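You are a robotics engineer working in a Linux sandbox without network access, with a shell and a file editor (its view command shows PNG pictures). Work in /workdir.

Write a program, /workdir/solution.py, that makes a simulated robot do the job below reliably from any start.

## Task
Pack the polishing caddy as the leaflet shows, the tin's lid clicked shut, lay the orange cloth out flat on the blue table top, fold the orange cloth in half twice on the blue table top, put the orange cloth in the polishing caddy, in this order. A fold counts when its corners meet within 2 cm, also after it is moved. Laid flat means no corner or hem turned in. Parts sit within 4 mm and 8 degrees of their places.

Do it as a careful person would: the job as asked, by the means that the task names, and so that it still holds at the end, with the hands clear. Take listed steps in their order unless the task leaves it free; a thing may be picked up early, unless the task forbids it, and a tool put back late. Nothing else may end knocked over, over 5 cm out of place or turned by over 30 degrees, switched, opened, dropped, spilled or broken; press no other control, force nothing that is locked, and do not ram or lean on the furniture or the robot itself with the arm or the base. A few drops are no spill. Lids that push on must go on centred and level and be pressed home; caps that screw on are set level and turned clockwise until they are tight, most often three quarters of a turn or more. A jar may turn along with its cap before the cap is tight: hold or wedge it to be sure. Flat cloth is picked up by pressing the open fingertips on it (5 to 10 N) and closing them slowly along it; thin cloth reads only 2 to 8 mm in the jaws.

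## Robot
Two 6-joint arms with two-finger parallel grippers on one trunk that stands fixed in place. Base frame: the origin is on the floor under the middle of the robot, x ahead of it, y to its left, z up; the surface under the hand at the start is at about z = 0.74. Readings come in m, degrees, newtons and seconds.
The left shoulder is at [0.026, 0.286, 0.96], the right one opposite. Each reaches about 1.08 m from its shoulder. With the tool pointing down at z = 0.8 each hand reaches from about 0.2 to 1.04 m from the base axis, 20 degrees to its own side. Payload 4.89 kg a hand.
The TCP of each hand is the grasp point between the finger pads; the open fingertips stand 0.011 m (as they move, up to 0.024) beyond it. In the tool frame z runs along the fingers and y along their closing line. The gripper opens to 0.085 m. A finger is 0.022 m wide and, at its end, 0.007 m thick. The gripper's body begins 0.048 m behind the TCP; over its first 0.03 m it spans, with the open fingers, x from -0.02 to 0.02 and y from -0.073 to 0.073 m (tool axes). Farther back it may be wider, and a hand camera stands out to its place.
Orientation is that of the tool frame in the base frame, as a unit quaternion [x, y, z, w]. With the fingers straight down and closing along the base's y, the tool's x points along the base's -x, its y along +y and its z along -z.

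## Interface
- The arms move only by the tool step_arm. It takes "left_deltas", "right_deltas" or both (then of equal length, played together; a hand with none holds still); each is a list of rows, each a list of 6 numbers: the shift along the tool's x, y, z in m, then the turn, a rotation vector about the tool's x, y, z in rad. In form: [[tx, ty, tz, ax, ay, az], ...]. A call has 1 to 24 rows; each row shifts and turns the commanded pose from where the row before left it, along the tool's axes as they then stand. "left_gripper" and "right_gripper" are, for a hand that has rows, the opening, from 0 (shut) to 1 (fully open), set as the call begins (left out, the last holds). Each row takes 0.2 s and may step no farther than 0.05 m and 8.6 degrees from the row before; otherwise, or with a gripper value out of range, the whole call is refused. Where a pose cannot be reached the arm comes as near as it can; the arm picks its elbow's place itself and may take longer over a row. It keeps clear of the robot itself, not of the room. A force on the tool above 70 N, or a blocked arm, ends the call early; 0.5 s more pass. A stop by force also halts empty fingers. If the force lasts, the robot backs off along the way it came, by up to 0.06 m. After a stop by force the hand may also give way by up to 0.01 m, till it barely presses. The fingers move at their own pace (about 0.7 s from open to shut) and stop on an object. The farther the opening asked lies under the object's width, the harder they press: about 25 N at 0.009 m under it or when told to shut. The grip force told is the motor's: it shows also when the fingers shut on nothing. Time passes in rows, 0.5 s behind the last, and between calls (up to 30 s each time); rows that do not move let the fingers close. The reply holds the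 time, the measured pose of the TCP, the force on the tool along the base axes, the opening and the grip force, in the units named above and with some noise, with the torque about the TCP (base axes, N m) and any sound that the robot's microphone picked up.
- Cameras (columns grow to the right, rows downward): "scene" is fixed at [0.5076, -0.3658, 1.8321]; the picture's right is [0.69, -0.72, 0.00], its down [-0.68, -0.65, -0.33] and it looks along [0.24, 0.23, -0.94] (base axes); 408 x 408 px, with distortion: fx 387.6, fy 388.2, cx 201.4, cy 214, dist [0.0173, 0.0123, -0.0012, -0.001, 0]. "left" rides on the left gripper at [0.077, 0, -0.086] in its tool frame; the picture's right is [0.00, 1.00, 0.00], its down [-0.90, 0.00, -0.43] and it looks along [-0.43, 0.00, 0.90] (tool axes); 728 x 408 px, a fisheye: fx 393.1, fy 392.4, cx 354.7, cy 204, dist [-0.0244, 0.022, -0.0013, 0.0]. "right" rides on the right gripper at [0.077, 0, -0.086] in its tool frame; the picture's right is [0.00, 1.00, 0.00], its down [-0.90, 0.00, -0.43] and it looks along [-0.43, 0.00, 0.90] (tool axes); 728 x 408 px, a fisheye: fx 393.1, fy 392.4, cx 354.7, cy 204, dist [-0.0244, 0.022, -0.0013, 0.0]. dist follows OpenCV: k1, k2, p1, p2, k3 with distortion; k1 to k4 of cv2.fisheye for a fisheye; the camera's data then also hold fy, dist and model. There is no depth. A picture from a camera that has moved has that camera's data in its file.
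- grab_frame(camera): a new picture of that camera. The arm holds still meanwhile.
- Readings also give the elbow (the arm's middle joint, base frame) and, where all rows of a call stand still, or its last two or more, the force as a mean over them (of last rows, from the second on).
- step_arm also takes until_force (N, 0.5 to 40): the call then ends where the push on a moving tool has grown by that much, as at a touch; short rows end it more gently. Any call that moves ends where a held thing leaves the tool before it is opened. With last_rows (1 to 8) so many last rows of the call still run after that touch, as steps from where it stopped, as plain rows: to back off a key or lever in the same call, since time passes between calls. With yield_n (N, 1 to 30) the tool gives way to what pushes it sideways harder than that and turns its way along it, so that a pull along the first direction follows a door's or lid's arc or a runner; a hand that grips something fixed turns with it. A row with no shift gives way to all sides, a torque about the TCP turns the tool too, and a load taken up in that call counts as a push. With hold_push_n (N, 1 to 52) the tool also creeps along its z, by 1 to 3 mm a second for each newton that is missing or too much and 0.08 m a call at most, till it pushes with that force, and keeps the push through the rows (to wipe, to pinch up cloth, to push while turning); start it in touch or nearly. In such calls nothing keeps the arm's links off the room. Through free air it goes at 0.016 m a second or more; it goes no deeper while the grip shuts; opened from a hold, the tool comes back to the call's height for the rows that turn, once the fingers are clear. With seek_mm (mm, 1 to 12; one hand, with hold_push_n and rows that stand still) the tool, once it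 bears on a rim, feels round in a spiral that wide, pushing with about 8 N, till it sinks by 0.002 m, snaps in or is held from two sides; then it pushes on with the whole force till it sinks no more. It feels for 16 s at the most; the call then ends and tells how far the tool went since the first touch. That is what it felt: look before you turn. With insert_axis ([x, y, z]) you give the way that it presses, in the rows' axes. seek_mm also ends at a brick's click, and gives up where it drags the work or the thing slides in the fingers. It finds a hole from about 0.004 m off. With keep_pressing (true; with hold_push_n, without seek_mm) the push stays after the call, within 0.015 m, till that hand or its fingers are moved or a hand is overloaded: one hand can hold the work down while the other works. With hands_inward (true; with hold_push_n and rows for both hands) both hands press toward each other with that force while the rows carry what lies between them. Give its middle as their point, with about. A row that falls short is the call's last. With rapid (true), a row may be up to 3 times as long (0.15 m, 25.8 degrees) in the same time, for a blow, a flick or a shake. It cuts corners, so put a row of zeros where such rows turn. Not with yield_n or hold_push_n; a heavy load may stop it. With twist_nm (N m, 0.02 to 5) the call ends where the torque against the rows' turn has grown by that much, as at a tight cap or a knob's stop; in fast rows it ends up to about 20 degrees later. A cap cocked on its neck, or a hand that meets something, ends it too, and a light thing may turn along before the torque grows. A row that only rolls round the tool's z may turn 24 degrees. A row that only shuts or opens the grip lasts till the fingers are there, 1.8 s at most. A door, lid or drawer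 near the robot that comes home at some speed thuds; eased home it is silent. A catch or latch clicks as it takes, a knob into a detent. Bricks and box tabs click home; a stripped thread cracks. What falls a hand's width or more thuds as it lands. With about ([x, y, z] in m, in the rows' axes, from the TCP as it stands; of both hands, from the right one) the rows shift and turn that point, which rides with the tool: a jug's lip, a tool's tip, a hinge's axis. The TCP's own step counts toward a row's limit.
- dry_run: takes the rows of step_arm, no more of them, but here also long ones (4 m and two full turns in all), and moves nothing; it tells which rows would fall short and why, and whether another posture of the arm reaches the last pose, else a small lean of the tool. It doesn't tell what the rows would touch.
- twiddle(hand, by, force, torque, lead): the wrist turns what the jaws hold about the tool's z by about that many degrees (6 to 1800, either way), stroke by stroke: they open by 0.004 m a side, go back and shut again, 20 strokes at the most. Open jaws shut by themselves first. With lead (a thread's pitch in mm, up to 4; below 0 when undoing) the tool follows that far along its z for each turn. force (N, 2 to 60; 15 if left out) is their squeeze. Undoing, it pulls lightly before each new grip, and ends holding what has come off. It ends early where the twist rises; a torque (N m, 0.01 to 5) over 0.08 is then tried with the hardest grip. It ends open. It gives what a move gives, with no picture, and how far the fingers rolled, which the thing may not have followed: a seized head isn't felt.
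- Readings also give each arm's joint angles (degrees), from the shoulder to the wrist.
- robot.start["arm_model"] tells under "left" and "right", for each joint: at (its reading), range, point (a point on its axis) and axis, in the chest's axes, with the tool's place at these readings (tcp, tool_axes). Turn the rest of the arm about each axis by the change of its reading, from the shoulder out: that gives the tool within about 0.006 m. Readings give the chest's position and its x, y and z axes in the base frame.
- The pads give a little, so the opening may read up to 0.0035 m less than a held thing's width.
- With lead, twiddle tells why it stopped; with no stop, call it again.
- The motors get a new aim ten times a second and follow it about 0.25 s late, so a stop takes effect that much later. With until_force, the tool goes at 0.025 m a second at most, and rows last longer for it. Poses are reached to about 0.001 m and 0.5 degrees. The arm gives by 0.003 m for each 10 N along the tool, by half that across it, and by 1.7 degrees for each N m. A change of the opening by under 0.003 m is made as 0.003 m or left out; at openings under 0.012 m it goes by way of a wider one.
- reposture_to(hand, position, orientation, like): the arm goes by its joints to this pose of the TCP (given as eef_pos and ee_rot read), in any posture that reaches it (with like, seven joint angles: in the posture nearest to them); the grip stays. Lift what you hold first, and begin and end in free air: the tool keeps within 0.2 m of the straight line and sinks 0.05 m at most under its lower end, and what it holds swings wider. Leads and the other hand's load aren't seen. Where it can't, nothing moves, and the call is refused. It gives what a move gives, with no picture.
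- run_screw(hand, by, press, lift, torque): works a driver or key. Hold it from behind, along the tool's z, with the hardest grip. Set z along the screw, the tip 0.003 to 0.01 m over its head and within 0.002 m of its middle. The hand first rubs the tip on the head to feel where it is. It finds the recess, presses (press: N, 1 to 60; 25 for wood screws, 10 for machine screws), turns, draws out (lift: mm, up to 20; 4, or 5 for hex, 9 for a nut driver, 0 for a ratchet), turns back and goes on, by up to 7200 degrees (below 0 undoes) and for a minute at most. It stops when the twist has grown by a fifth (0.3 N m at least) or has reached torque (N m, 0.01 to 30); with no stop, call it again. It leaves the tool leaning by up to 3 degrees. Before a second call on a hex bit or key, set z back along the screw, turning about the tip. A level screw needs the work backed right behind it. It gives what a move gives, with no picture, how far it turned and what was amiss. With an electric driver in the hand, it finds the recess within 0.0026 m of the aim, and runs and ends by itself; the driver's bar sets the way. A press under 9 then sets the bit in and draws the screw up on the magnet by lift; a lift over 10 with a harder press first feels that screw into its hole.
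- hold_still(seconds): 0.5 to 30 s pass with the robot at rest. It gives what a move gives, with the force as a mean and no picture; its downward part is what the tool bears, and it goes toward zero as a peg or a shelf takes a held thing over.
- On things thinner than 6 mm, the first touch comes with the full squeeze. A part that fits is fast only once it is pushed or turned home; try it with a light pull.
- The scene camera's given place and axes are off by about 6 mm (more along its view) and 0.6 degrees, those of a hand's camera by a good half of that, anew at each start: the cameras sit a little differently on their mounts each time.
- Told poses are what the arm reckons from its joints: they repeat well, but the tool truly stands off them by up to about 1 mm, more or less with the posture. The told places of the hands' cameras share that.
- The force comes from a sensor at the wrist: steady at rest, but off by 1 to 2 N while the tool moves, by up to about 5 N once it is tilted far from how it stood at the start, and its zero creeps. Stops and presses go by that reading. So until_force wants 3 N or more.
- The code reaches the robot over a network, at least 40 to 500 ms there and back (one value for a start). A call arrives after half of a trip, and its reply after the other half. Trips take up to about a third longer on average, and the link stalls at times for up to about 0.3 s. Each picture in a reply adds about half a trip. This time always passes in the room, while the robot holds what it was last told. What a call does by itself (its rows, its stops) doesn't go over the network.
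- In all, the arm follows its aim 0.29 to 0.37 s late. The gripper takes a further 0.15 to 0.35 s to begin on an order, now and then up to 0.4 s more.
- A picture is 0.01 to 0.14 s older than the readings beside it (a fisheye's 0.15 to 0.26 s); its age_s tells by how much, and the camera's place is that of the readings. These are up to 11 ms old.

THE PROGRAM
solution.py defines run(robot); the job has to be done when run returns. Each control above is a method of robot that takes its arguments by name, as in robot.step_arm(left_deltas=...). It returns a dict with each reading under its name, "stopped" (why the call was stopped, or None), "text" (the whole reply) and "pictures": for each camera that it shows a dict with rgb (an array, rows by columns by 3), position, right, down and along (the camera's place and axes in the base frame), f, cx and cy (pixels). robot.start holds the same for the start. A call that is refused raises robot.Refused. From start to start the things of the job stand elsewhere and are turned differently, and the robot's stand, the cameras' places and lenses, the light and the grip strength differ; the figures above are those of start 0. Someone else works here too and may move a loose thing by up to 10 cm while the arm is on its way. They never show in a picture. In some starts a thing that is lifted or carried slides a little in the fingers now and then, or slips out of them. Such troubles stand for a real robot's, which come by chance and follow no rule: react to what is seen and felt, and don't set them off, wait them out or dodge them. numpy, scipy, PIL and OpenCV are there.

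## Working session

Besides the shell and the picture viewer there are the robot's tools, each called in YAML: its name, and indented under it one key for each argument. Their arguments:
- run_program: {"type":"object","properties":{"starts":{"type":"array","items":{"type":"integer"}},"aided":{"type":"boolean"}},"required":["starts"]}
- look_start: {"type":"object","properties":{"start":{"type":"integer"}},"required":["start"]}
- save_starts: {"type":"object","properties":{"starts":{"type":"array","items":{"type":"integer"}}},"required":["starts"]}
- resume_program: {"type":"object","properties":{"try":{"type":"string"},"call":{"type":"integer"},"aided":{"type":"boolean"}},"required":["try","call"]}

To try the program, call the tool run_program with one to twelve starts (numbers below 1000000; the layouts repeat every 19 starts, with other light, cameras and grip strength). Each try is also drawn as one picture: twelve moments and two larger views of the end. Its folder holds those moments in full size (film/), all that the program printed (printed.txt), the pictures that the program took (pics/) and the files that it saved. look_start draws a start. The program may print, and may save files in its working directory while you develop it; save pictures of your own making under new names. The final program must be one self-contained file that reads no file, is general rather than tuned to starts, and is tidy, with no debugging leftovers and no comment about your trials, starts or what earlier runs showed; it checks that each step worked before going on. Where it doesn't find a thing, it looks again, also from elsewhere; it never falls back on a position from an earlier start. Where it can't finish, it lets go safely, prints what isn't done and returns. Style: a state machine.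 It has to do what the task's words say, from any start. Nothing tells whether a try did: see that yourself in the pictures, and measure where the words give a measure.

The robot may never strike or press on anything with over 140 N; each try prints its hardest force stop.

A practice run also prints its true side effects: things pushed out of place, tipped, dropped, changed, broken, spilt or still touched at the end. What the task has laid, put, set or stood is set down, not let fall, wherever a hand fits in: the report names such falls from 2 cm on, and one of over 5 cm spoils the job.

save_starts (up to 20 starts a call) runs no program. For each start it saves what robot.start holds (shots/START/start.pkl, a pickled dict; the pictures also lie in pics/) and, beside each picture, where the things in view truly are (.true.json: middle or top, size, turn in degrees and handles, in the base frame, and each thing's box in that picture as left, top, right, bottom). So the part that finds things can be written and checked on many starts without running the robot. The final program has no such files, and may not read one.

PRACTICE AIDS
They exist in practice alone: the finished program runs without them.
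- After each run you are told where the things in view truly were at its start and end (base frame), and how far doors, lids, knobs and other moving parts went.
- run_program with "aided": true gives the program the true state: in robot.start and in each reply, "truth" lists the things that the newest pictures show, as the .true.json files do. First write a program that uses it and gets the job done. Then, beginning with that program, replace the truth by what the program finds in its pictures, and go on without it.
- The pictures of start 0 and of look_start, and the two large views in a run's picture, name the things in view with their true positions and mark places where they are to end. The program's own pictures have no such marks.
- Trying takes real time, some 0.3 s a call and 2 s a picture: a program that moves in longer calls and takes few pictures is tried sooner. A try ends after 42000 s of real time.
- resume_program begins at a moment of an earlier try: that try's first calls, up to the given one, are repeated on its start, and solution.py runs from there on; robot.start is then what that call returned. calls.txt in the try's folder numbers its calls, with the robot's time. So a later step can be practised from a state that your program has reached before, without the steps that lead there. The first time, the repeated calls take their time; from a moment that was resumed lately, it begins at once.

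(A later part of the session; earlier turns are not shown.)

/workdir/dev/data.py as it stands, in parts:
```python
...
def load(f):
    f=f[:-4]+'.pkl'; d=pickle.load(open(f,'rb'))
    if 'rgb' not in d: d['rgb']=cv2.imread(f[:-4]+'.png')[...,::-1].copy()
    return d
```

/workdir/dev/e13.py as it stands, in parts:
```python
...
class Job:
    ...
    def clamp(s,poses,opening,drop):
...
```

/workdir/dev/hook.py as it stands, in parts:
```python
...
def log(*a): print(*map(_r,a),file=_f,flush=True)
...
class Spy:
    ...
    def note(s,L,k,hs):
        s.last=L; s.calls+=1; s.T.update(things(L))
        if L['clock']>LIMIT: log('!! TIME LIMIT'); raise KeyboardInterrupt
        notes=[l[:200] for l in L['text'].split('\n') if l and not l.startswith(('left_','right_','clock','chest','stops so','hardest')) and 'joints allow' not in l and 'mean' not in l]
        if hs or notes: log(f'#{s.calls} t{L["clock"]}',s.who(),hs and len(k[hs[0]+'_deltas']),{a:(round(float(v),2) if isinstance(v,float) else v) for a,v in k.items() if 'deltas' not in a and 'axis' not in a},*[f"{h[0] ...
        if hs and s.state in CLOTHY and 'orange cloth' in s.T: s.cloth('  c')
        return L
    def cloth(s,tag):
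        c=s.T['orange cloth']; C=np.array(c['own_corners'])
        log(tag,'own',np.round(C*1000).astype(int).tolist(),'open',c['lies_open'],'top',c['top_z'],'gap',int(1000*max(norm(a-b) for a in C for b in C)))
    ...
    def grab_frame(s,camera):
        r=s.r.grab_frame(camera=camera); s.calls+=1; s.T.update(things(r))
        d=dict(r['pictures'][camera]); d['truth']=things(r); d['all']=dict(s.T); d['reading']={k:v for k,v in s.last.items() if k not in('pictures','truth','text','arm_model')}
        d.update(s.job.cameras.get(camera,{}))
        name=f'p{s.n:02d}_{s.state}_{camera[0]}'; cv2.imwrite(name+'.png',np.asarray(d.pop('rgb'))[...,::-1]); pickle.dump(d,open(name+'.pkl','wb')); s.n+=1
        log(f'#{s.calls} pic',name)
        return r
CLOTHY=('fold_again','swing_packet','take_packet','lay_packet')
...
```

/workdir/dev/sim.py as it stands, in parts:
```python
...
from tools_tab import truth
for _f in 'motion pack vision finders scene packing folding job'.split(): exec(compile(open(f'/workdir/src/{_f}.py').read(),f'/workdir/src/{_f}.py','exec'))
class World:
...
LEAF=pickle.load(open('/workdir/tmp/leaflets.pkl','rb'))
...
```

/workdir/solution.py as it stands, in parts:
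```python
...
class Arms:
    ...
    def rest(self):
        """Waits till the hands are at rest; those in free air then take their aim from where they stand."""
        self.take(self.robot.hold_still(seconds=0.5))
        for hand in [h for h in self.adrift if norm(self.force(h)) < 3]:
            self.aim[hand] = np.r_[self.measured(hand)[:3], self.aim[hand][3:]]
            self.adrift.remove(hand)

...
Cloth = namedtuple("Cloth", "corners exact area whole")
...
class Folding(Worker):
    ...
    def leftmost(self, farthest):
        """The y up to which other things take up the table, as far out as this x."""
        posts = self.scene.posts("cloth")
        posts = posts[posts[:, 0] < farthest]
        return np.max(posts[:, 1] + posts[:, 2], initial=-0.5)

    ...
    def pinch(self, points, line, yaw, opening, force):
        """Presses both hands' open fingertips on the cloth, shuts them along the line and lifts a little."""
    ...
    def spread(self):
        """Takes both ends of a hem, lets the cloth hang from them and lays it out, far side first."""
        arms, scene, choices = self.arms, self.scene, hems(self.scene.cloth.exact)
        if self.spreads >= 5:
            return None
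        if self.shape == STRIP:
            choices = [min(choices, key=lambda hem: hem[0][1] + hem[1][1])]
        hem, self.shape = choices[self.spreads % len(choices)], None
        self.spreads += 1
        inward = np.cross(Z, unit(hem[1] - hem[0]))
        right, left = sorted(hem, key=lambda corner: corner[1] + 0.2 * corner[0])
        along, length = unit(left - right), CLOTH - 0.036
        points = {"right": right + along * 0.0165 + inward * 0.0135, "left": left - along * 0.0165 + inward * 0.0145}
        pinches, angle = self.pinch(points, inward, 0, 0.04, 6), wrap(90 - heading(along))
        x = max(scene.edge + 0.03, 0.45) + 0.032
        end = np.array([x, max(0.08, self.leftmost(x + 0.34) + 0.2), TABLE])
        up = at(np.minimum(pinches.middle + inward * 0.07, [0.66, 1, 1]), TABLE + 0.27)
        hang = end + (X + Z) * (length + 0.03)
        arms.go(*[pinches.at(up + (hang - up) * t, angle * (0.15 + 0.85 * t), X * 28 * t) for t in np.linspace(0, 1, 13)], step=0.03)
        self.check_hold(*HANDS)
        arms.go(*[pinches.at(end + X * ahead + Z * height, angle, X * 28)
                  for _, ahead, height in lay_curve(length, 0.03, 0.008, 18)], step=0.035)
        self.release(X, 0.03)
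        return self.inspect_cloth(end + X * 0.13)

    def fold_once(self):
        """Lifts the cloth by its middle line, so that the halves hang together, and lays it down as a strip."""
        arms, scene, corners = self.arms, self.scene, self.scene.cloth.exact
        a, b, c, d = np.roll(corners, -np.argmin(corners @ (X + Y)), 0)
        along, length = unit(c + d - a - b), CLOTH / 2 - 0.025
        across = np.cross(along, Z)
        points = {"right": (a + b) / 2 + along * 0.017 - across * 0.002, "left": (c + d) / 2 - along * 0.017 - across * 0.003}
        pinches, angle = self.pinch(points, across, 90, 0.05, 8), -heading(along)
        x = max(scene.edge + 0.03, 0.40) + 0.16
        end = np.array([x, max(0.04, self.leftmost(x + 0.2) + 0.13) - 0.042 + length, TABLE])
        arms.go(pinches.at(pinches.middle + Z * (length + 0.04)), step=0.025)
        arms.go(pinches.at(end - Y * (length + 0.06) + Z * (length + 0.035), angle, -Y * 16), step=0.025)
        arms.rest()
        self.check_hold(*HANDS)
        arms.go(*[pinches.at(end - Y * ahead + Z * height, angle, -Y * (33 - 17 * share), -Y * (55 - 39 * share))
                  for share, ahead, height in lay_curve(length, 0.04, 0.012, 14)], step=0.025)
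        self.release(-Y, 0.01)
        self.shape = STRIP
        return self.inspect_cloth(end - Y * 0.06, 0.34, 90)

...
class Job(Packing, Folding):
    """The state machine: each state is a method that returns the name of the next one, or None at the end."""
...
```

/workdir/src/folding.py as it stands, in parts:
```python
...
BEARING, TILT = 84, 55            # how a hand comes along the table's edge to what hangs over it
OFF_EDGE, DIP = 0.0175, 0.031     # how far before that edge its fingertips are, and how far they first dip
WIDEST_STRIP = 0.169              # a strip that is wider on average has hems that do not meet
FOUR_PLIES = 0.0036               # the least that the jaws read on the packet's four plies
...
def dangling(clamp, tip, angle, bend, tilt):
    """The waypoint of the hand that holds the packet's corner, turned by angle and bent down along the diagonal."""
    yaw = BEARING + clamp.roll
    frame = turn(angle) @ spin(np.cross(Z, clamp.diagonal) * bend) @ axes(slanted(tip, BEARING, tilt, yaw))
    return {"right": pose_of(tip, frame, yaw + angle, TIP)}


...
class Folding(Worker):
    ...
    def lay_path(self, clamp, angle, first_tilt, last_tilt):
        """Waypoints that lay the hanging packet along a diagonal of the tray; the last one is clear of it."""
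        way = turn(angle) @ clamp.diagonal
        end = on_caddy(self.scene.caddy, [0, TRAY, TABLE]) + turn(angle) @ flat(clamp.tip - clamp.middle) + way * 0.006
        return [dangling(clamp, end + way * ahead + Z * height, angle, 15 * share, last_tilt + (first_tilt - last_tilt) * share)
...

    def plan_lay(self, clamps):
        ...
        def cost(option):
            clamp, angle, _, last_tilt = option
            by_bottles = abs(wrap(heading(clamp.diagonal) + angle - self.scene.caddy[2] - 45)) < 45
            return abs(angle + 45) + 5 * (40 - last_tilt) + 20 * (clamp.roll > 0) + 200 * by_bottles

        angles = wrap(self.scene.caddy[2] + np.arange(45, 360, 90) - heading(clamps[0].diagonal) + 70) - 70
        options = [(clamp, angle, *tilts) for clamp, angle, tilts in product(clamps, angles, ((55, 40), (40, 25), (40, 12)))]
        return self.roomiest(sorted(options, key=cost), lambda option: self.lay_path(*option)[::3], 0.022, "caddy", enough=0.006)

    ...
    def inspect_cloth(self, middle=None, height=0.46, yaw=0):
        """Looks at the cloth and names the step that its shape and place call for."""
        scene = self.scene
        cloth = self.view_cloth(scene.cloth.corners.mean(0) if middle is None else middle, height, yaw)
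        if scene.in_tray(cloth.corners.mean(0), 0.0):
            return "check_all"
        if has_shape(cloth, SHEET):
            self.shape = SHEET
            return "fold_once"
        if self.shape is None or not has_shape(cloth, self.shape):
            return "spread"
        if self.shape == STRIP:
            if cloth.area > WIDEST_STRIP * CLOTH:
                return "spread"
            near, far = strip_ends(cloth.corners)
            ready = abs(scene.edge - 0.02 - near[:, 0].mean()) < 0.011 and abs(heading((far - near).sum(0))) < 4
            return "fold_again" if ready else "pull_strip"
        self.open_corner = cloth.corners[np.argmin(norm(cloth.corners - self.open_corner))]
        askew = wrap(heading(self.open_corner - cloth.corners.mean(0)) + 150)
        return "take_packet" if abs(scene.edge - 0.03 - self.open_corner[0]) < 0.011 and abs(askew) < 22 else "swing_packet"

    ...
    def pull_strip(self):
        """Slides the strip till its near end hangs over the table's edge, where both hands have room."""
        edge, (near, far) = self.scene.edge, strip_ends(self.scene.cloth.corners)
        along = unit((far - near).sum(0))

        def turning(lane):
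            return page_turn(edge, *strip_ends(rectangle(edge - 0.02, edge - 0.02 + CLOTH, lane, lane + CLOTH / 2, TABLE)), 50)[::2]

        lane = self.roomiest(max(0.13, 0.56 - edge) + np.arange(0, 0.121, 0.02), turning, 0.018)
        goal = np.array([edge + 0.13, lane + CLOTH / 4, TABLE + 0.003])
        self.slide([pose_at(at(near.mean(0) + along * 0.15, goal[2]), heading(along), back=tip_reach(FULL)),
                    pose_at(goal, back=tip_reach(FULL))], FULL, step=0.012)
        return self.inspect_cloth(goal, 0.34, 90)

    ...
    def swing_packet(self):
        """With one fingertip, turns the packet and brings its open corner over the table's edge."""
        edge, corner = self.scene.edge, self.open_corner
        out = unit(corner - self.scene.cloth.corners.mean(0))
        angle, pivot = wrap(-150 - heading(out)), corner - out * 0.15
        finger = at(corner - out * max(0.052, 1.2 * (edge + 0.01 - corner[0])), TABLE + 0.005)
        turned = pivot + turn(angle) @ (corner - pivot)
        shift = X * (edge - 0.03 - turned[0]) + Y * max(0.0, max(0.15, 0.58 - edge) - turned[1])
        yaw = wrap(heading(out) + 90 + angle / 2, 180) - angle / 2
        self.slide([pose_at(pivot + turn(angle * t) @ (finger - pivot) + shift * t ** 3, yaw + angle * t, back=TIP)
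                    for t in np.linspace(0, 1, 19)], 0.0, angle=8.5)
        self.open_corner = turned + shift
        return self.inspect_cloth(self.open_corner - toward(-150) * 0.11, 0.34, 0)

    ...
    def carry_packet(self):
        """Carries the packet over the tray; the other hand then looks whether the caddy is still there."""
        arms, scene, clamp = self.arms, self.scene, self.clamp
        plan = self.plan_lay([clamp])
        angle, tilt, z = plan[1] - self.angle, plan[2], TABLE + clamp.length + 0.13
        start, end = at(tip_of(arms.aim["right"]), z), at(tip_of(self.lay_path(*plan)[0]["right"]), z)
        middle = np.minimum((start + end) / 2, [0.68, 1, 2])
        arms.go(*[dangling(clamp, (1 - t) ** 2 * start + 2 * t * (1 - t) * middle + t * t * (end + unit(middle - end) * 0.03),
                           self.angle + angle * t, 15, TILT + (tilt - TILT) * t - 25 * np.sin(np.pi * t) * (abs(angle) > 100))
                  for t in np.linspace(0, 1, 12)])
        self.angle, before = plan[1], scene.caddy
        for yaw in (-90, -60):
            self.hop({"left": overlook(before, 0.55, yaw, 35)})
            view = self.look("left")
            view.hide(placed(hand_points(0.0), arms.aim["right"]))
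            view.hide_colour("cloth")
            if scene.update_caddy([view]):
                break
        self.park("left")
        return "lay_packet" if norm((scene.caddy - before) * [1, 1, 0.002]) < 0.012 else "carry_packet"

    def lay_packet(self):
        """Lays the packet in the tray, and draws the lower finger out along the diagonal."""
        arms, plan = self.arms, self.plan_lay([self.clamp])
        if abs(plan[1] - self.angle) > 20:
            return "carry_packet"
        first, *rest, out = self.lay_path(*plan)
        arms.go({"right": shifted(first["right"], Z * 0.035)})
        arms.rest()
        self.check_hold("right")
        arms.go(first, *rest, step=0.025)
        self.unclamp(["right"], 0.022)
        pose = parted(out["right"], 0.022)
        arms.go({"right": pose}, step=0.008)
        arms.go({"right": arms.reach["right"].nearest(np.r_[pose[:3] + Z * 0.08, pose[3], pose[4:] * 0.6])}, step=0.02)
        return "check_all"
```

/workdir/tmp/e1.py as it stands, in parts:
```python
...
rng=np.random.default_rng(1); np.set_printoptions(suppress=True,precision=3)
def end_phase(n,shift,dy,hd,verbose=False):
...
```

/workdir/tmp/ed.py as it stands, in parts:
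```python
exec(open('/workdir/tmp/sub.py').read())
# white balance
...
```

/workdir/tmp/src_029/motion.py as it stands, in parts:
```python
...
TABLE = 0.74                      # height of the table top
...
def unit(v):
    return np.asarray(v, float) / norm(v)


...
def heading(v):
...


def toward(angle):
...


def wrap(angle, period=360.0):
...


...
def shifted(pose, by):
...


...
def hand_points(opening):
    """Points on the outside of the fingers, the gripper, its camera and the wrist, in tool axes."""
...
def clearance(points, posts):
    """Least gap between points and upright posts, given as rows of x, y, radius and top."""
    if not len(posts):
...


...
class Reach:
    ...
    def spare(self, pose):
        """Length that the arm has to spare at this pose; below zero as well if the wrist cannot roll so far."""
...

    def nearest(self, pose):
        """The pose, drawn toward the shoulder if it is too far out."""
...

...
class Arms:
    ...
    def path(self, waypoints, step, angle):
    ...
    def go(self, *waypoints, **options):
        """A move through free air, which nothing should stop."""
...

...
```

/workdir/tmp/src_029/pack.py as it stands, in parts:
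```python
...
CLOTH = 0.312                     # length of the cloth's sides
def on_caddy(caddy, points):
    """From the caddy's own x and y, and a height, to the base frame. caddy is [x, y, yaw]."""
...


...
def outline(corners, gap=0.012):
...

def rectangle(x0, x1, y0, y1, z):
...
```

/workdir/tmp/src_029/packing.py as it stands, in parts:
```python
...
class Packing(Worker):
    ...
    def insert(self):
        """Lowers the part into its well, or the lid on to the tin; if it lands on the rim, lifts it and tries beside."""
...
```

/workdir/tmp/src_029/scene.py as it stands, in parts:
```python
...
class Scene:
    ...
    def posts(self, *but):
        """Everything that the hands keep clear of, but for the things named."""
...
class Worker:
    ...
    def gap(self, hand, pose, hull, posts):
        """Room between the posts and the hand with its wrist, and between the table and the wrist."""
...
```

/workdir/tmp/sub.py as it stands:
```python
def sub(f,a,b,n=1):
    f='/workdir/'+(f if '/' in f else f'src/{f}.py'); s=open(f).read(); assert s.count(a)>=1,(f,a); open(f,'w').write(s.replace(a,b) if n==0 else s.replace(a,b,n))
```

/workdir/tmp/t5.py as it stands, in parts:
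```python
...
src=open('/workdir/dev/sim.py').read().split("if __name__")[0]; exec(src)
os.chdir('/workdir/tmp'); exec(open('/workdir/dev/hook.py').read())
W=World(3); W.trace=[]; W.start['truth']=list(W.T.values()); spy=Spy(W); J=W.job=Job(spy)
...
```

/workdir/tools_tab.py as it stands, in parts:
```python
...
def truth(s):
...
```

```bash
cd /workdir && cat > tmp/e2.py <<'E'
exec(open('/workdir/tmp/e1.py').read().split("for n in range(19)")[0])
for n in (0,7,11,1):
    end_phase(n,np.zeros(3),0.02,29); J=W.job; S=J.scene; R=J.arms.reach['right']; hull=hand_points(.022)
    print('layout',n,S.caddy)
    for roll in (-90,90):
      cl=J.clamp._replace(roll=roll)
      for base in wrap(S.caddy[2]+np.arange(45,360,90)-heading(cl.diagonal)+70)-70:
        row=[]
        for da,tl in product((0,-10,10),((55,40),(40,25))):
            P=[w['right'] for w in J.lay_path(cl,base+da,*tl)[::3]]
            parts=S.posts('cloth','caddy')[len(S.leaflet):]
            row.append('%4.0f/%3.0f/%3.0f'%(min(R.spare(p) for p in P)*1000,min(J.gap('right',p,hull,parts) for p in P)*1000,min(J.gap('right',p,hull,S.leaflet) for p in P)*1000))
        print('  ',roll,'%5.0f'%base,'B' if abs(wrap(heading(cl.diagonal)+base-S.caddy[2]-45))<45 else ' ',' | '.join(row))
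E
python3 tmp/e2.py
```

```text
layout 0 [ 0.774 -0.425 73.   ]
   -90    89 B  -73/ 72/ -5 |   -2/ 71/  9 |  -54/ 77/ -4 |   17/ 73/ 32 |  -86/ 68/ -7 |  -16/ 66/ -1
   -90  -181    -49/ 65/ -0 |  -36/ 73/ -4 |  -73/ 67/ -7 |  -55/ 68/ -6 |  -27/ 65/ -2 |  -17/ 77/ -2
   -90   -91    153/ -8/104 |  152/ -1/102 |  131/ -8/106 |  130/ -5/116 |  175/-15/ 81 |  165/-10/ 78
   -90    -1     -1/ 11/ 25 |  -17/ 11/ 22 |   24/  1/ 25 |   -3/  1/ 22 |  -22/ 23/ 27 |  -28/ 22/ 27
   90    89 B -214/ 72/ -5 | -218/ 71/  9 | -203/ 77/ -4 | -204/ 73/ 32 | -226/ 68/ -7 | -233/ 66/ -1
   90  -181     28/ 61/ 10 |   46/ 65/ 13 |   -5/ 67/ -5 |   23/ 68/  7 |   64/ 52/ 34 |   72/ 62/ 33
   90   -91    152/ -8/104 |  142/ -1/102 |  168/ -8/106 |  160/ -5/116 |  135/-15/ 81 |  123/-10/ 78
   90    -1    -83/ 11/ -0 |  -64/ 11/ -7 |  -58/  1/ -7 |  -41/  1/  2 | -104/ 23/ -5 |  -86/ 22/  4
layout 7 [ 0.816 -0.272 93.   ]
   -90   109 B -141/ 72/ -7 |  -71/ 71/ -1 | -127/ 77/ -6 |  -56/ 73/ -1 | -149/ 68/ -9 |  -81/ 66/ -7
   -90  -161    -30/ 65/ 33 |  -21/ 73/ 26 |  -52/ 67/ 11 |  -40/ 68/  7 |   -7/ 65/ 45 |   -1/ 77/ 50
   -90   -71    166/ -8/ 55 |  114/ -1/ 53 |  149/ -8/ 66 |  142/ -5/ 62 |  139/-15/ 54 |   86/-10/ 51
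   -90    19    -74/ 11/ 25 |  -81/ 11/ 39 |  -52/  1/ 25 |  -70/  1/ 31 |  -92/ 23/ 32 |  -89/ 22/ 39
   90   109 B -223/ 72/ -7 | -228/ 71/ -1 | -211/ 77/ -6 | -214/ 73/ -1 | -235/ 68/ -9 | -243/ 66/ -7
   90  -161      1/ 61/ 49 |   10/ 65/ 56 |  -35/ 67/ 38 |  -16/ 68/ 42 |   38/ 52/ 70 |   39/ 62/ 68
   90   -71    141/ -8/ 55 |  114/ -1/ 53 |  158/ -8/ 66 |  142/ -5/ 62 |  124/-15/ 54 |   86/-10/ 51
   90    19    -95/ 11/  1 |  -81/ 11/ 10 |  -73/  1/ -1 |  -70/  1/ -1 | -115/ 23/ 17 |  -98/ 22/ 20
layout 11 [ 0.805 -0.268 99.   ]
   -90  -245 B -211/ 72/ -8 | -206/ 71/  3 | -224/ 77/ -8 | -222/ 73/ 29 | -198/ 68/ -5 | -188/ 66/  2
   -90  -155    -18/ 65/ 49 |  -10/ 73/ 50 |  -41/ 67/ 33 |  -30/ 68/ 36 |    5/ 65/ 70 |   10/ 77/ 65
   -90   -65    161/ -8/104 |  108/ -1/100 |  160/ -8/104 |  136/ -5/121 |  133/-15/ 79 |   81/-10/ 76
   -90    25    -75/ 11/ 48 |  -77/ 11/ 52 |  -55/  1/ 44 |  -68/  1/ 42 |  -90/ 23/ 47 |  -82/ 22/ 67
   90  -245 B -137/ 72/ -8 |  -68/ 71/  3 | -126/ 77/ -8 |  -55/ 73/ 29 | -142/ 68/ -5 |  -75/ 66/  2
   90  -155     29/ 61/ 73 |   34/ 65/ 79 |   -7/ 67/ 55 |    7/ 68/ 58 |   68/ 52/101 |   64/ 62/ 87
   90   -65    132/ -8/104 |  108/ -1/100 |  149/ -8/104 |  136/ -5/121 |  112/-15/ 79 |   81/-10/ 76
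   90    25   -107/ 11/ 27 |  -90/ 11/ 32 |  -86/  1/ 19 |  -68/  1/ 18 | -125/ 23/ 44 | -109/ 22/ 52
layout 1 [ 0.699 -0.376  5.   ]
   -90    21 B   63/ 72/ 45 |   68/ 71/ 66 |   79/ 77/ 46 |   74/ 73/ 50 |   51/ 68/ 37 |   66/ 66/ 80
   -90  -249   -204/ 65/ -6 | -195/ 73/ -0 | -216/ 67/ -6 | -212/ 68/ -3 | -190/ 65/ -7 | -176/ 77/ -2
   -90  -159     -7/ -8/ 68 |    1/ -1/ 65 |  -30/ -8/ 47 |  -18/ -5/ 50 |   16/-15/103 |   21/-10/ 88
   -90   -69    178/ 11/ 55 |  204/ 11/ 53 |  178/  1/ 61 |  178/  1/ 57 |  172/ 23/ 55 |  210/ 22/ 52
   90    21 B -132/ 72/ 43 | -115/ 71/ 51 | -115/ 77/ 28 |  -96/ 73/ 31 | -146/ 68/ 37 | -133/ 66/ 77
   90  -249     14/ 61/ -6 |   82/ 65/ -0 |   21/ 67/ -6 |   90/ 68/ -3 |   14/ 52/ -7 |   78/ 62/ -1
   90  -159    203/ -8/ 99 |  205/ -1/ 85 |  166/ -8/ 71 |  176/ -5/ 77 |  242/-15/125 |  236/-10/113
   90   -69    108/ 11/ 55 |   97/ 11/ 53 |  127/  1/ 61 |  116/  1/ 57 |   85/ 23/ 55 |   78/ 22/ 41
```

```bash
cd /workdir && python3 - <<'E'
exec(open('/workdir/tmp/sub.py').read())
sub('folding','''            clamp, angle, _, last_tilt = option
            by_bottles = abs(wrap(heading(clamp.diagonal) + angle - self.scene.caddy[2] - 45)) < 45
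            return abs(angle + 45) + 5 * (40 - last_tilt) + 20 * (clamp.roll > 0) + 200 * by_bottles

        angles = wrap(self.scene.caddy[2] + np.arange(45, 360, 90) - heading(clamps[0].diagonal) + 70) - 70
''','''            clamp, angle, _, last_tilt = option
            way = wrap(heading(clamp.diagonal) + angle - self.scene.caddy[2] - 45)
            return abs(angle + 45) + 4 * abs(wrap(way, 90)) + 5 * (40 - last_tilt) + 20 * (clamp.roll > 0) + 200 * (abs(way) < 45)

        ways = np.add.outer(np.arange(45, 360, 90), (0, 8, -8)).ravel()
        angles = wrap(self.scene.caddy[2] + ways - heading(clamps[0].diagonal) + 70) - 70
''')
sub('folding','''        arms.go(*[dangling(clamp, (1 - t) ** 2 * start + 2 * t * (1 - t) * middle + t * t * (end + unit(middle - end) * 0.03),
                           self.angle + angle * t, 15, TILT + (tilt - TILT) * t - 25 * np.sin(np.pi * t) * (abs(angle) > 100))
                  for t in np.linspace(0, 1, 12)])
''','''        way = [dangling(clamp, (1 - t) ** 2 * start + 2 * t * (1 - t) * middle + t * t * (end + unit(middle - end) * 0.03),
                        self.angle + angle * t, 15, TILT + (tilt - TILT) * t - 25 * np.sin(np.pi * t) * (abs(angle) > 100))
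               for t in np.linspace(0, 1, 12)]
        arms.go(*[{"right": arms.reach["right"].nearest(waypoint["right"])} for waypoint in way])
''')
sub('folding','''abs(scene.edge - 0.03 - self.open_corner[0]) < 0.011''','''abs(scene.edge - CORNER_OUT - self.open_corner[0]) < 0.007''')
sub('folding','''X * (edge - 0.03 - turned[0])''','''X * (edge - CORNER_OUT - turned[0])''')
sub('folding','''WIDEST_STRIP =''','''STRIP_OUT, CORNER_OUT = 0.02, 0.035     # how far the strip's end and the packet's open corner hang over that edge
WIDEST_STRIP =''')
sub('folding','''abs(scene.edge - 0.02 - near[:, 0].mean())''','''abs(scene.edge - STRIP_OUT - near[:, 0].mean())''')
sub('folding','''rectangle(edge - 0.02, edge - 0.02 + CLOTH, lane, lane + CLOTH / 2, TABLE)''','''rectangle(0, CLOTH, lane, lane + CLOTH / 2, TABLE) + X * (edge - STRIP_OUT)''')
sub('folding','''goal = np.array([edge + 0.13, lane''','''goal = np.array([edge - STRIP_OUT + 0.15, lane''')
E
cat > tmp/e3.py <<'E'
exec(open('/workdir/tmp/e1.py').read().split("for n in range(19)")[0])
for n in range(19):
    W=World(n); out=[end_phase(n,np.zeros(3),dy,hd) for dy,hd in ((0.0,28),(0.03,30))]
    for k in range(4):
        while 1:
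            sh=toward(rng.uniform(0,360))*rng.uniform(.05,.1); c=World(n).caddy+sh; L=LEAF.get(n,[np.zeros((0,4))])[-1]
            P=outline(on_caddy(c,rectangle(-.11,.11,-.14,.14,.76)))
            if clearance(P,L)>.01 and P[:,0].min()>W.edge+.01 and P[:,1].min()>W.T['blue table top_top']['top'][1]-.68: break
        out.append(end_phase(n,sh,rng.uniform(0,.03),rng.uniform(27,31)))
    print(n,' | '.join(out))
E
python3 tmp/e3.py
```

```text
0 [90,-180,40] m12 | [90,-182,40] m8 | [-90,0,40] m11 | [-90,-1,40] m11 | [-90,0,40] m11 | [90,-174,40] m28
1 [-90,-68,40] m11 | [-90,-70,40] m12 | [-90,-70,40] m12 | [-90,-70,40] m12 | [-90,-69,40] m11 | [-90,-70,40] m12
2 [-90,-24,40] m11 | [-90,-26,40] m12 | [-90,-25,40] m11 | [-90,-26,40] m12 | [-90,-26,40] m12 | [-90,-26,40] m12
3 [-90,-91,40] m11 | [-90,-93,40] m12 | [-90,-92,40] m12 | [-90,-92,40] m12 | [-90,-91,40] m11 | [-90,-93,40] m12
4 [-90,-111,40] m55 | [-90,-113,40] m58 | [-90,-110,40] m56 | [-90,-110,40] m57 | [-90,-111,40] m58 | [-90,-110,40] m58
5 [-90,-83,40] m65 | [-90,-85,40] m65 | [-90,-84,40] m65 | [-90,-84,40] m25 | [-90,-82,40] m65 | [-90,-85,40] m65
6 [-90,-96,40] m59 | [-90,-98,40] m59 | [-90,-96,40] m65 | [-90,-98,40] m66 | [-90,-96,40] m65 | [-90,-97,40] m60
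7 [90,-152,40] m33 | [90,-154,40] m28 | [90,-162,40] m9 | [90,-160,40] m55 | [-90,-80,12] m6 | [90,-151,40] m14
8 [-90,-72,40] m11 | [-90,-74,40] m12 | [-90,-73,40] m12 | [-90,-74,40] m12 | [-90,-73,40] m12 | [-90,-74,40] m12
9 [-90,-66,40] m65 | [-90,-68,40] m65 | [-90,-66,40] m65 | [-90,-67,40] m25 | [-90,-66,40] m47 | [-90,-68,40] m66
10 [-90,-130,40] m58 | [-90,-132,40] m60 | [-90,-131,40] m59 | [-90,-132,40] m62 | [-90,-129,40] m55 | [-90,-131,40] m62
11 [90,-154,40] m32 | [90,-156,40] m27 | [90,-154,40] m7 | [90,-156,40] m39 | [-90,24,40] m11 REACH 0.001 lay_packet | [-90,-73,12] m6
12 [-90,31,40] m65 | [-90,29,40] m65 | [-90,31,40] m65 | [-90,28,40] m65 | [-90,31,40] m64 | [-90,31,40] m64
13 [-90,-82,40] m11 | [-90,-84,40] m12 | [-90,-81,40] m10 | [-90,-82,40] m11 | [-90,-82,40] m11 | [-90,-81,40] m10
14 [-90,-90,40] m11 | [-90,-92,40] m12 | [-90,-92,40] m12 | [-90,-90,40] m11 | [-90,-89,40] m10 | [-90,-92,40] m12
15 [-90,-106,40] m11 | [-90,-108,40] m12 | [-90,-105,40] m10 | [-90,-108,40] m12 | [-90,-106,40] m11 | [-90,-106,40] m11
16 [-90,-52,40] m11 | [-90,-54,40] m12 | [-90,-53,40] m11 | [-90,-54,40] m12 | [-90,-51,40] m10 | [-90,-51,40] m10
17 [-90,-87,40] m65 | [-90,-89,40] m65 | [-90,-86,40] m64 | [-90,-88,40] m65 | [-90,-89,40] m66 | [-90,-89,40] m66
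18 [-90,-98,40] m11 | [-90,-100,40] m12 | [-90,-97,40] m10 | [-90,-99,40] m11 | [-90,-100,40] m12 | [-90,-98,40] m11
```

```bash
cd /workdir && python3 - <<'E'
exec(open('/workdir/tmp/sub.py').read())
sub('folding','''arms.go({"right": shifted(first["right"], Z * 0.035)})''','''arms.go({"right": arms.reach["right"].nearest(shifted(first["right"], Z * 0.035))})''')
E
cat mk.py; cat build.sh; python3 - <<'E'
import sys; sys.path.insert(0,'/workdir')
from tools_tab import truth
for n in range(19):
    T=truth(n); print(n,round(T['blue table top_top']['top'][0]-.4,2),T['blue table top_top']['top'][1],'cloth',T['orange cloth']['centre'][:2],'caddy',T['polishing caddy']['centre'][:2],[T[k]['centre'][:2] for k in T if 'bottle' in k or 'tin' in k])
E
```

```text
import sys,pickle
S=[int(x) for x in sys.argv[1].split(',')]
K={round(float(pickle.load(open(f'shots/{s}/start.pkl','rb'))['pictures']['scene']['position'].sum()),4):i for i,s in enumerate(S)}
assert len(K)==len(S)
open('solution.py','w').write(''.join(open(f).read() for f in sys.argv[2:])+f'\nKEYS={K}\n')
#!/bin/sh
# build.sh [extra files]: concatenates the sources into solution.py
cd /workdir; cat src/motion.py src/pack.py src/vision.py src/finders.py src/scene.py src/packing.py src/folding.py src/job.py "$@" > solution.py
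python3 -m py_compile solution.py && wc solution.py
0 0.51 -0.12 cloth [0.732, -0.069] caddy [0.774, -0.425] [[0.716, 0.205], [0.591, 0.156], [0.856, 0.299], [0.691, 0.088], [0.939, 0.093]]
1 0.46 -0.07 cloth [0.615, -0.025] caddy [0.699, -0.376] [[0.526, 0.289], [0.538, 0.153], [0.725, 0.394], [0.89, 0.328], [0.708, 0.239]]
2 0.31 0.03 cloth [0.532, 0.081] caddy [0.623, -0.321] [[0.487, 0.24], [0.779, 0.235], [0.774, 0.177], [0.606, 0.449], [0.381, 0.307]]
3 0.36 -0.07 cloth [0.582, -0.019] caddy [0.593, -0.405] [[0.592, 0.236], [0.66, 0.149], [0.724, 0.156], [0.583, 0.358], [0.749, 0.343]]
4 0.31 0.08 cloth [0.488, 0.151] caddy [0.63, -0.284] [[0.527, 0.323], [0.567, 0.542], [0.745, 0.13], [0.505, 0.425], [0.742, 0.356]]
5 0.36 -0.07 cloth [0.522, -0.012] caddy [0.564, -0.453] [[0.753, 0.336], [0.593, 0.206], [0.58, 0.375], [0.614, 0.322], [0.416, 0.161]]
6 0.31 0.03 cloth [0.532, 0.081] caddy [0.648, -0.296] [[0.66, 0.492], [0.444, 0.236], [0.418, 0.472], [0.453, 0.312], [0.592, 0.376]]
7 0.51 -0.02 cloth [0.732, 0.031] caddy [0.816, -0.272] [[0.689, 0.354], [0.654, 0.226], [0.58, 0.271], [0.825, 0.342], [1.017, 0.191]]
8 0.51 -0.02 cloth [0.732, 0.031] caddy [0.796, -0.262] [[0.662, 0.201], [0.769, 0.218], [0.548, 0.161], [0.553, 0.285], [0.601, 0.42]]
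9 0.36 -0.07 cloth [0.609, 0.028] caddy [0.6, -0.446] [[0.56, 0.21], [0.868, 0.261], [0.704, 0.2], [0.751, 0.263], [0.574, 0.411]]
10 0.46 -0.12 cloth [0.682, -0.069] caddy [0.772, -0.531] [[0.734, 0.109], [0.917, 0.057], [0.803, 0.313], [0.849, 0.127], [0.584, 0.25]]
11 0.51 0.08 cloth [0.732, 0.131] caddy [0.805, -0.268] [[0.939, 0.28], [0.794, 0.336], [0.783, 0.418], [0.586, 0.298], [0.951, 0.423]]
12 0.41 0.03 cloth [0.632, 0.081] caddy [0.69, -0.299] [[0.715, 0.409], [0.701, 0.301], [0.624, 0.32], [0.58, 0.41], [0.528, 0.316]]
13 0.46 -0.02 cloth [0.683, 0.058] caddy [0.763, -0.334] [[0.588, 0.237], [0.523, 0.318], [0.583, 0.319], [0.834, 0.385], [0.768, 0.252]]
14 0.46 -0.12 cloth [0.637, -0.061] caddy [0.635, -0.522] [[0.928, 0.146], [0.833, 0.165], [0.808, 0.301], [0.501, 0.132], [0.624, 0.15]]
15 0.41 0.03 cloth [0.682, 0.105] caddy [0.714, -0.299] [[0.68, 0.371], [0.56, 0.315], [0.588, 0.258], [0.602, 0.377], [0.748, 0.492]]
16 0.46 -0.02 cloth [0.658, 0.021] caddy [0.789, -0.351] [[0.74, 0.288], [0.84, 0.263], [0.956, 0.225], [0.62, 0.373], [0.595, 0.231]]
17 0.41 -0.07 cloth [0.671, -0.03] caddy [0.699, -0.494] [[0.484, 0.134], [0.674, 0.169], [0.613, 0.214], [0.533, 0.36], [0.886, 0.215]]
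18 0.41 -0.07 cloth [0.632, -0.019] caddy [0.67, -0.4] [[0.701, 0.392], [0.714, 0.211], [0.928, 0.166], [0.861, 0.141], [0.64, 0.298]]
```

```bash
cd /workdir && cat > dev/e16.py <<'E'

def run(robot):
    global V
    V=VARS[KEYS[round(float(robot.start['pictures']['scene']['position'].sum()),4)]]
    spy=Spy(robot); J=spy.job=Job(spy); S=J.scene; T=spy.T; log('VAR',V)
    S.edge=0.46; S.caddy=np.array([0.789,-0.351,21.])
    def true_cloth(*a):
        J.arms.rest(); C=np.array(spy.T['orange cloth']['own_corners']); spy.cloth('   CLOTH'); C[:,2]=TABLE+.003
        S.cloth=Cloth(C,C,.1,True); return 'x'
    def look_true(*a):
        spy.grab_frame('scene'); return true_cloth()
    J.inspect_cloth=look_true; J.leftmost=lambda x:-1
    global hems
    hems=lambda c:[(c[3],c[0])]
    true_cloth(); J.spread(); J.fold_once(); J.arms.rest()
E
cat > tmp/mk16.py <<'E'
import sys,pickle
S=[16,35,54,73,92,111,130,149,168,187,206,225]
K={round(float(pickle.load(open(f'shots/{s}/start.pkl','rb'))['pictures']['scene']['position'].sum()),4):i for i,s in enumerate(S)}
s=''.join(open(f'src/{f}.py').read() for f in 'motion pack vision finders scene packing folding job'.split())
def rep(a,b):
    global s
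    assert s.count(a)==1,a; s=s.replace(a,b)
rep('max(0.08, self.leftmost(x + 0.34) + 0.2)','0.0')
rep('x = max(scene.edge + 0.03, 0.40) + 0.16','x = 0.62')
rep('max(0.04, self.leftmost(x + 0.2) + 0.13) - 0.042 + length','0.04')
rep('along * 0.017 - across * 0.002, "left": (c + d) / 2 - along * 0.017 - across * 0.003','along * 0.0165 + across * V[1]/1000, "left": (c + d) / 2 - along * 0.0165 + across * V[2]/1000')
rep('self.pinch(points, across, 90, 0.05, 8)','self.pinch(points, across, 90, V[0]/1000, V[3])')
rep('inward * 0.0135','inward * 0.0145')
h=open('dev/hook.py').read().replace("        if hs and s.state in CLOTHY","        if 0 and s.state in CLOTHY").replace("d.update(s.job.cameras.get(camera,{}))","")
open('solution.py','w').write(s+h+open('dev/e16.py').read()+f'\nKEYS={K}\nVARS={sys.argv[1]}\n')
E
python3 tmp/mk16.py "[(55,-10,3,8),(55,-8.5,1.5,8),(55,-7,0,8),(55,-5.5,-1.5,8),(55,-4,-3,8),(55,-3,-4.5,8),(55,-2,-6,8),(55,-0.5,-7.5,8),(55,1,-9,8),(55,2.5,-10.5,8),(55,4,-12,8),(50,-3.2,-4.2,8)]" && python3 -m py_compile solution.py && cat tmp/t5.py | head -20; python3 - <<'E'
import sys; sys.path.insert(0,'/workdir')
from tools_tab import truth
print(truth(16)['orange cloth'])
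E
```

```text
import os,sys; sys.path.insert(0,'/workdir/dev'); sys.argv=['x']
src=open('/workdir/dev/sim.py').read().split("if __name__")[0]; exec(src)
os.chdir('/workdir/tmp'); exec(open('/workdir/dev/hook.py').read())
W=World(3); W.trace=[]; W.start['truth']=list(W.T.values()); spy=Spy(W); J=W.job=Job(spy)
World.state=property(lambda s:spy.state)
J.run()
{'name': 'orange cloth', 'centre': [0.658, 0.021, 0.743], 'corners': [[0.52, 0.133, 0.741], [0.546, -0.173, 0.747], [0.823, 0.049, 0.757], [0.827, 0.153, 0.741]], 'top_z': 0.763, 'own_corners': [[0.52, 0.133, 0.741], [0.546, -0.173, 0.747], [0.639, 0.113, 0.742], [0.827, 0.153, 0.741]], 'lies_open': 0.64, 'box': [471, -14, 707, 259]}
```

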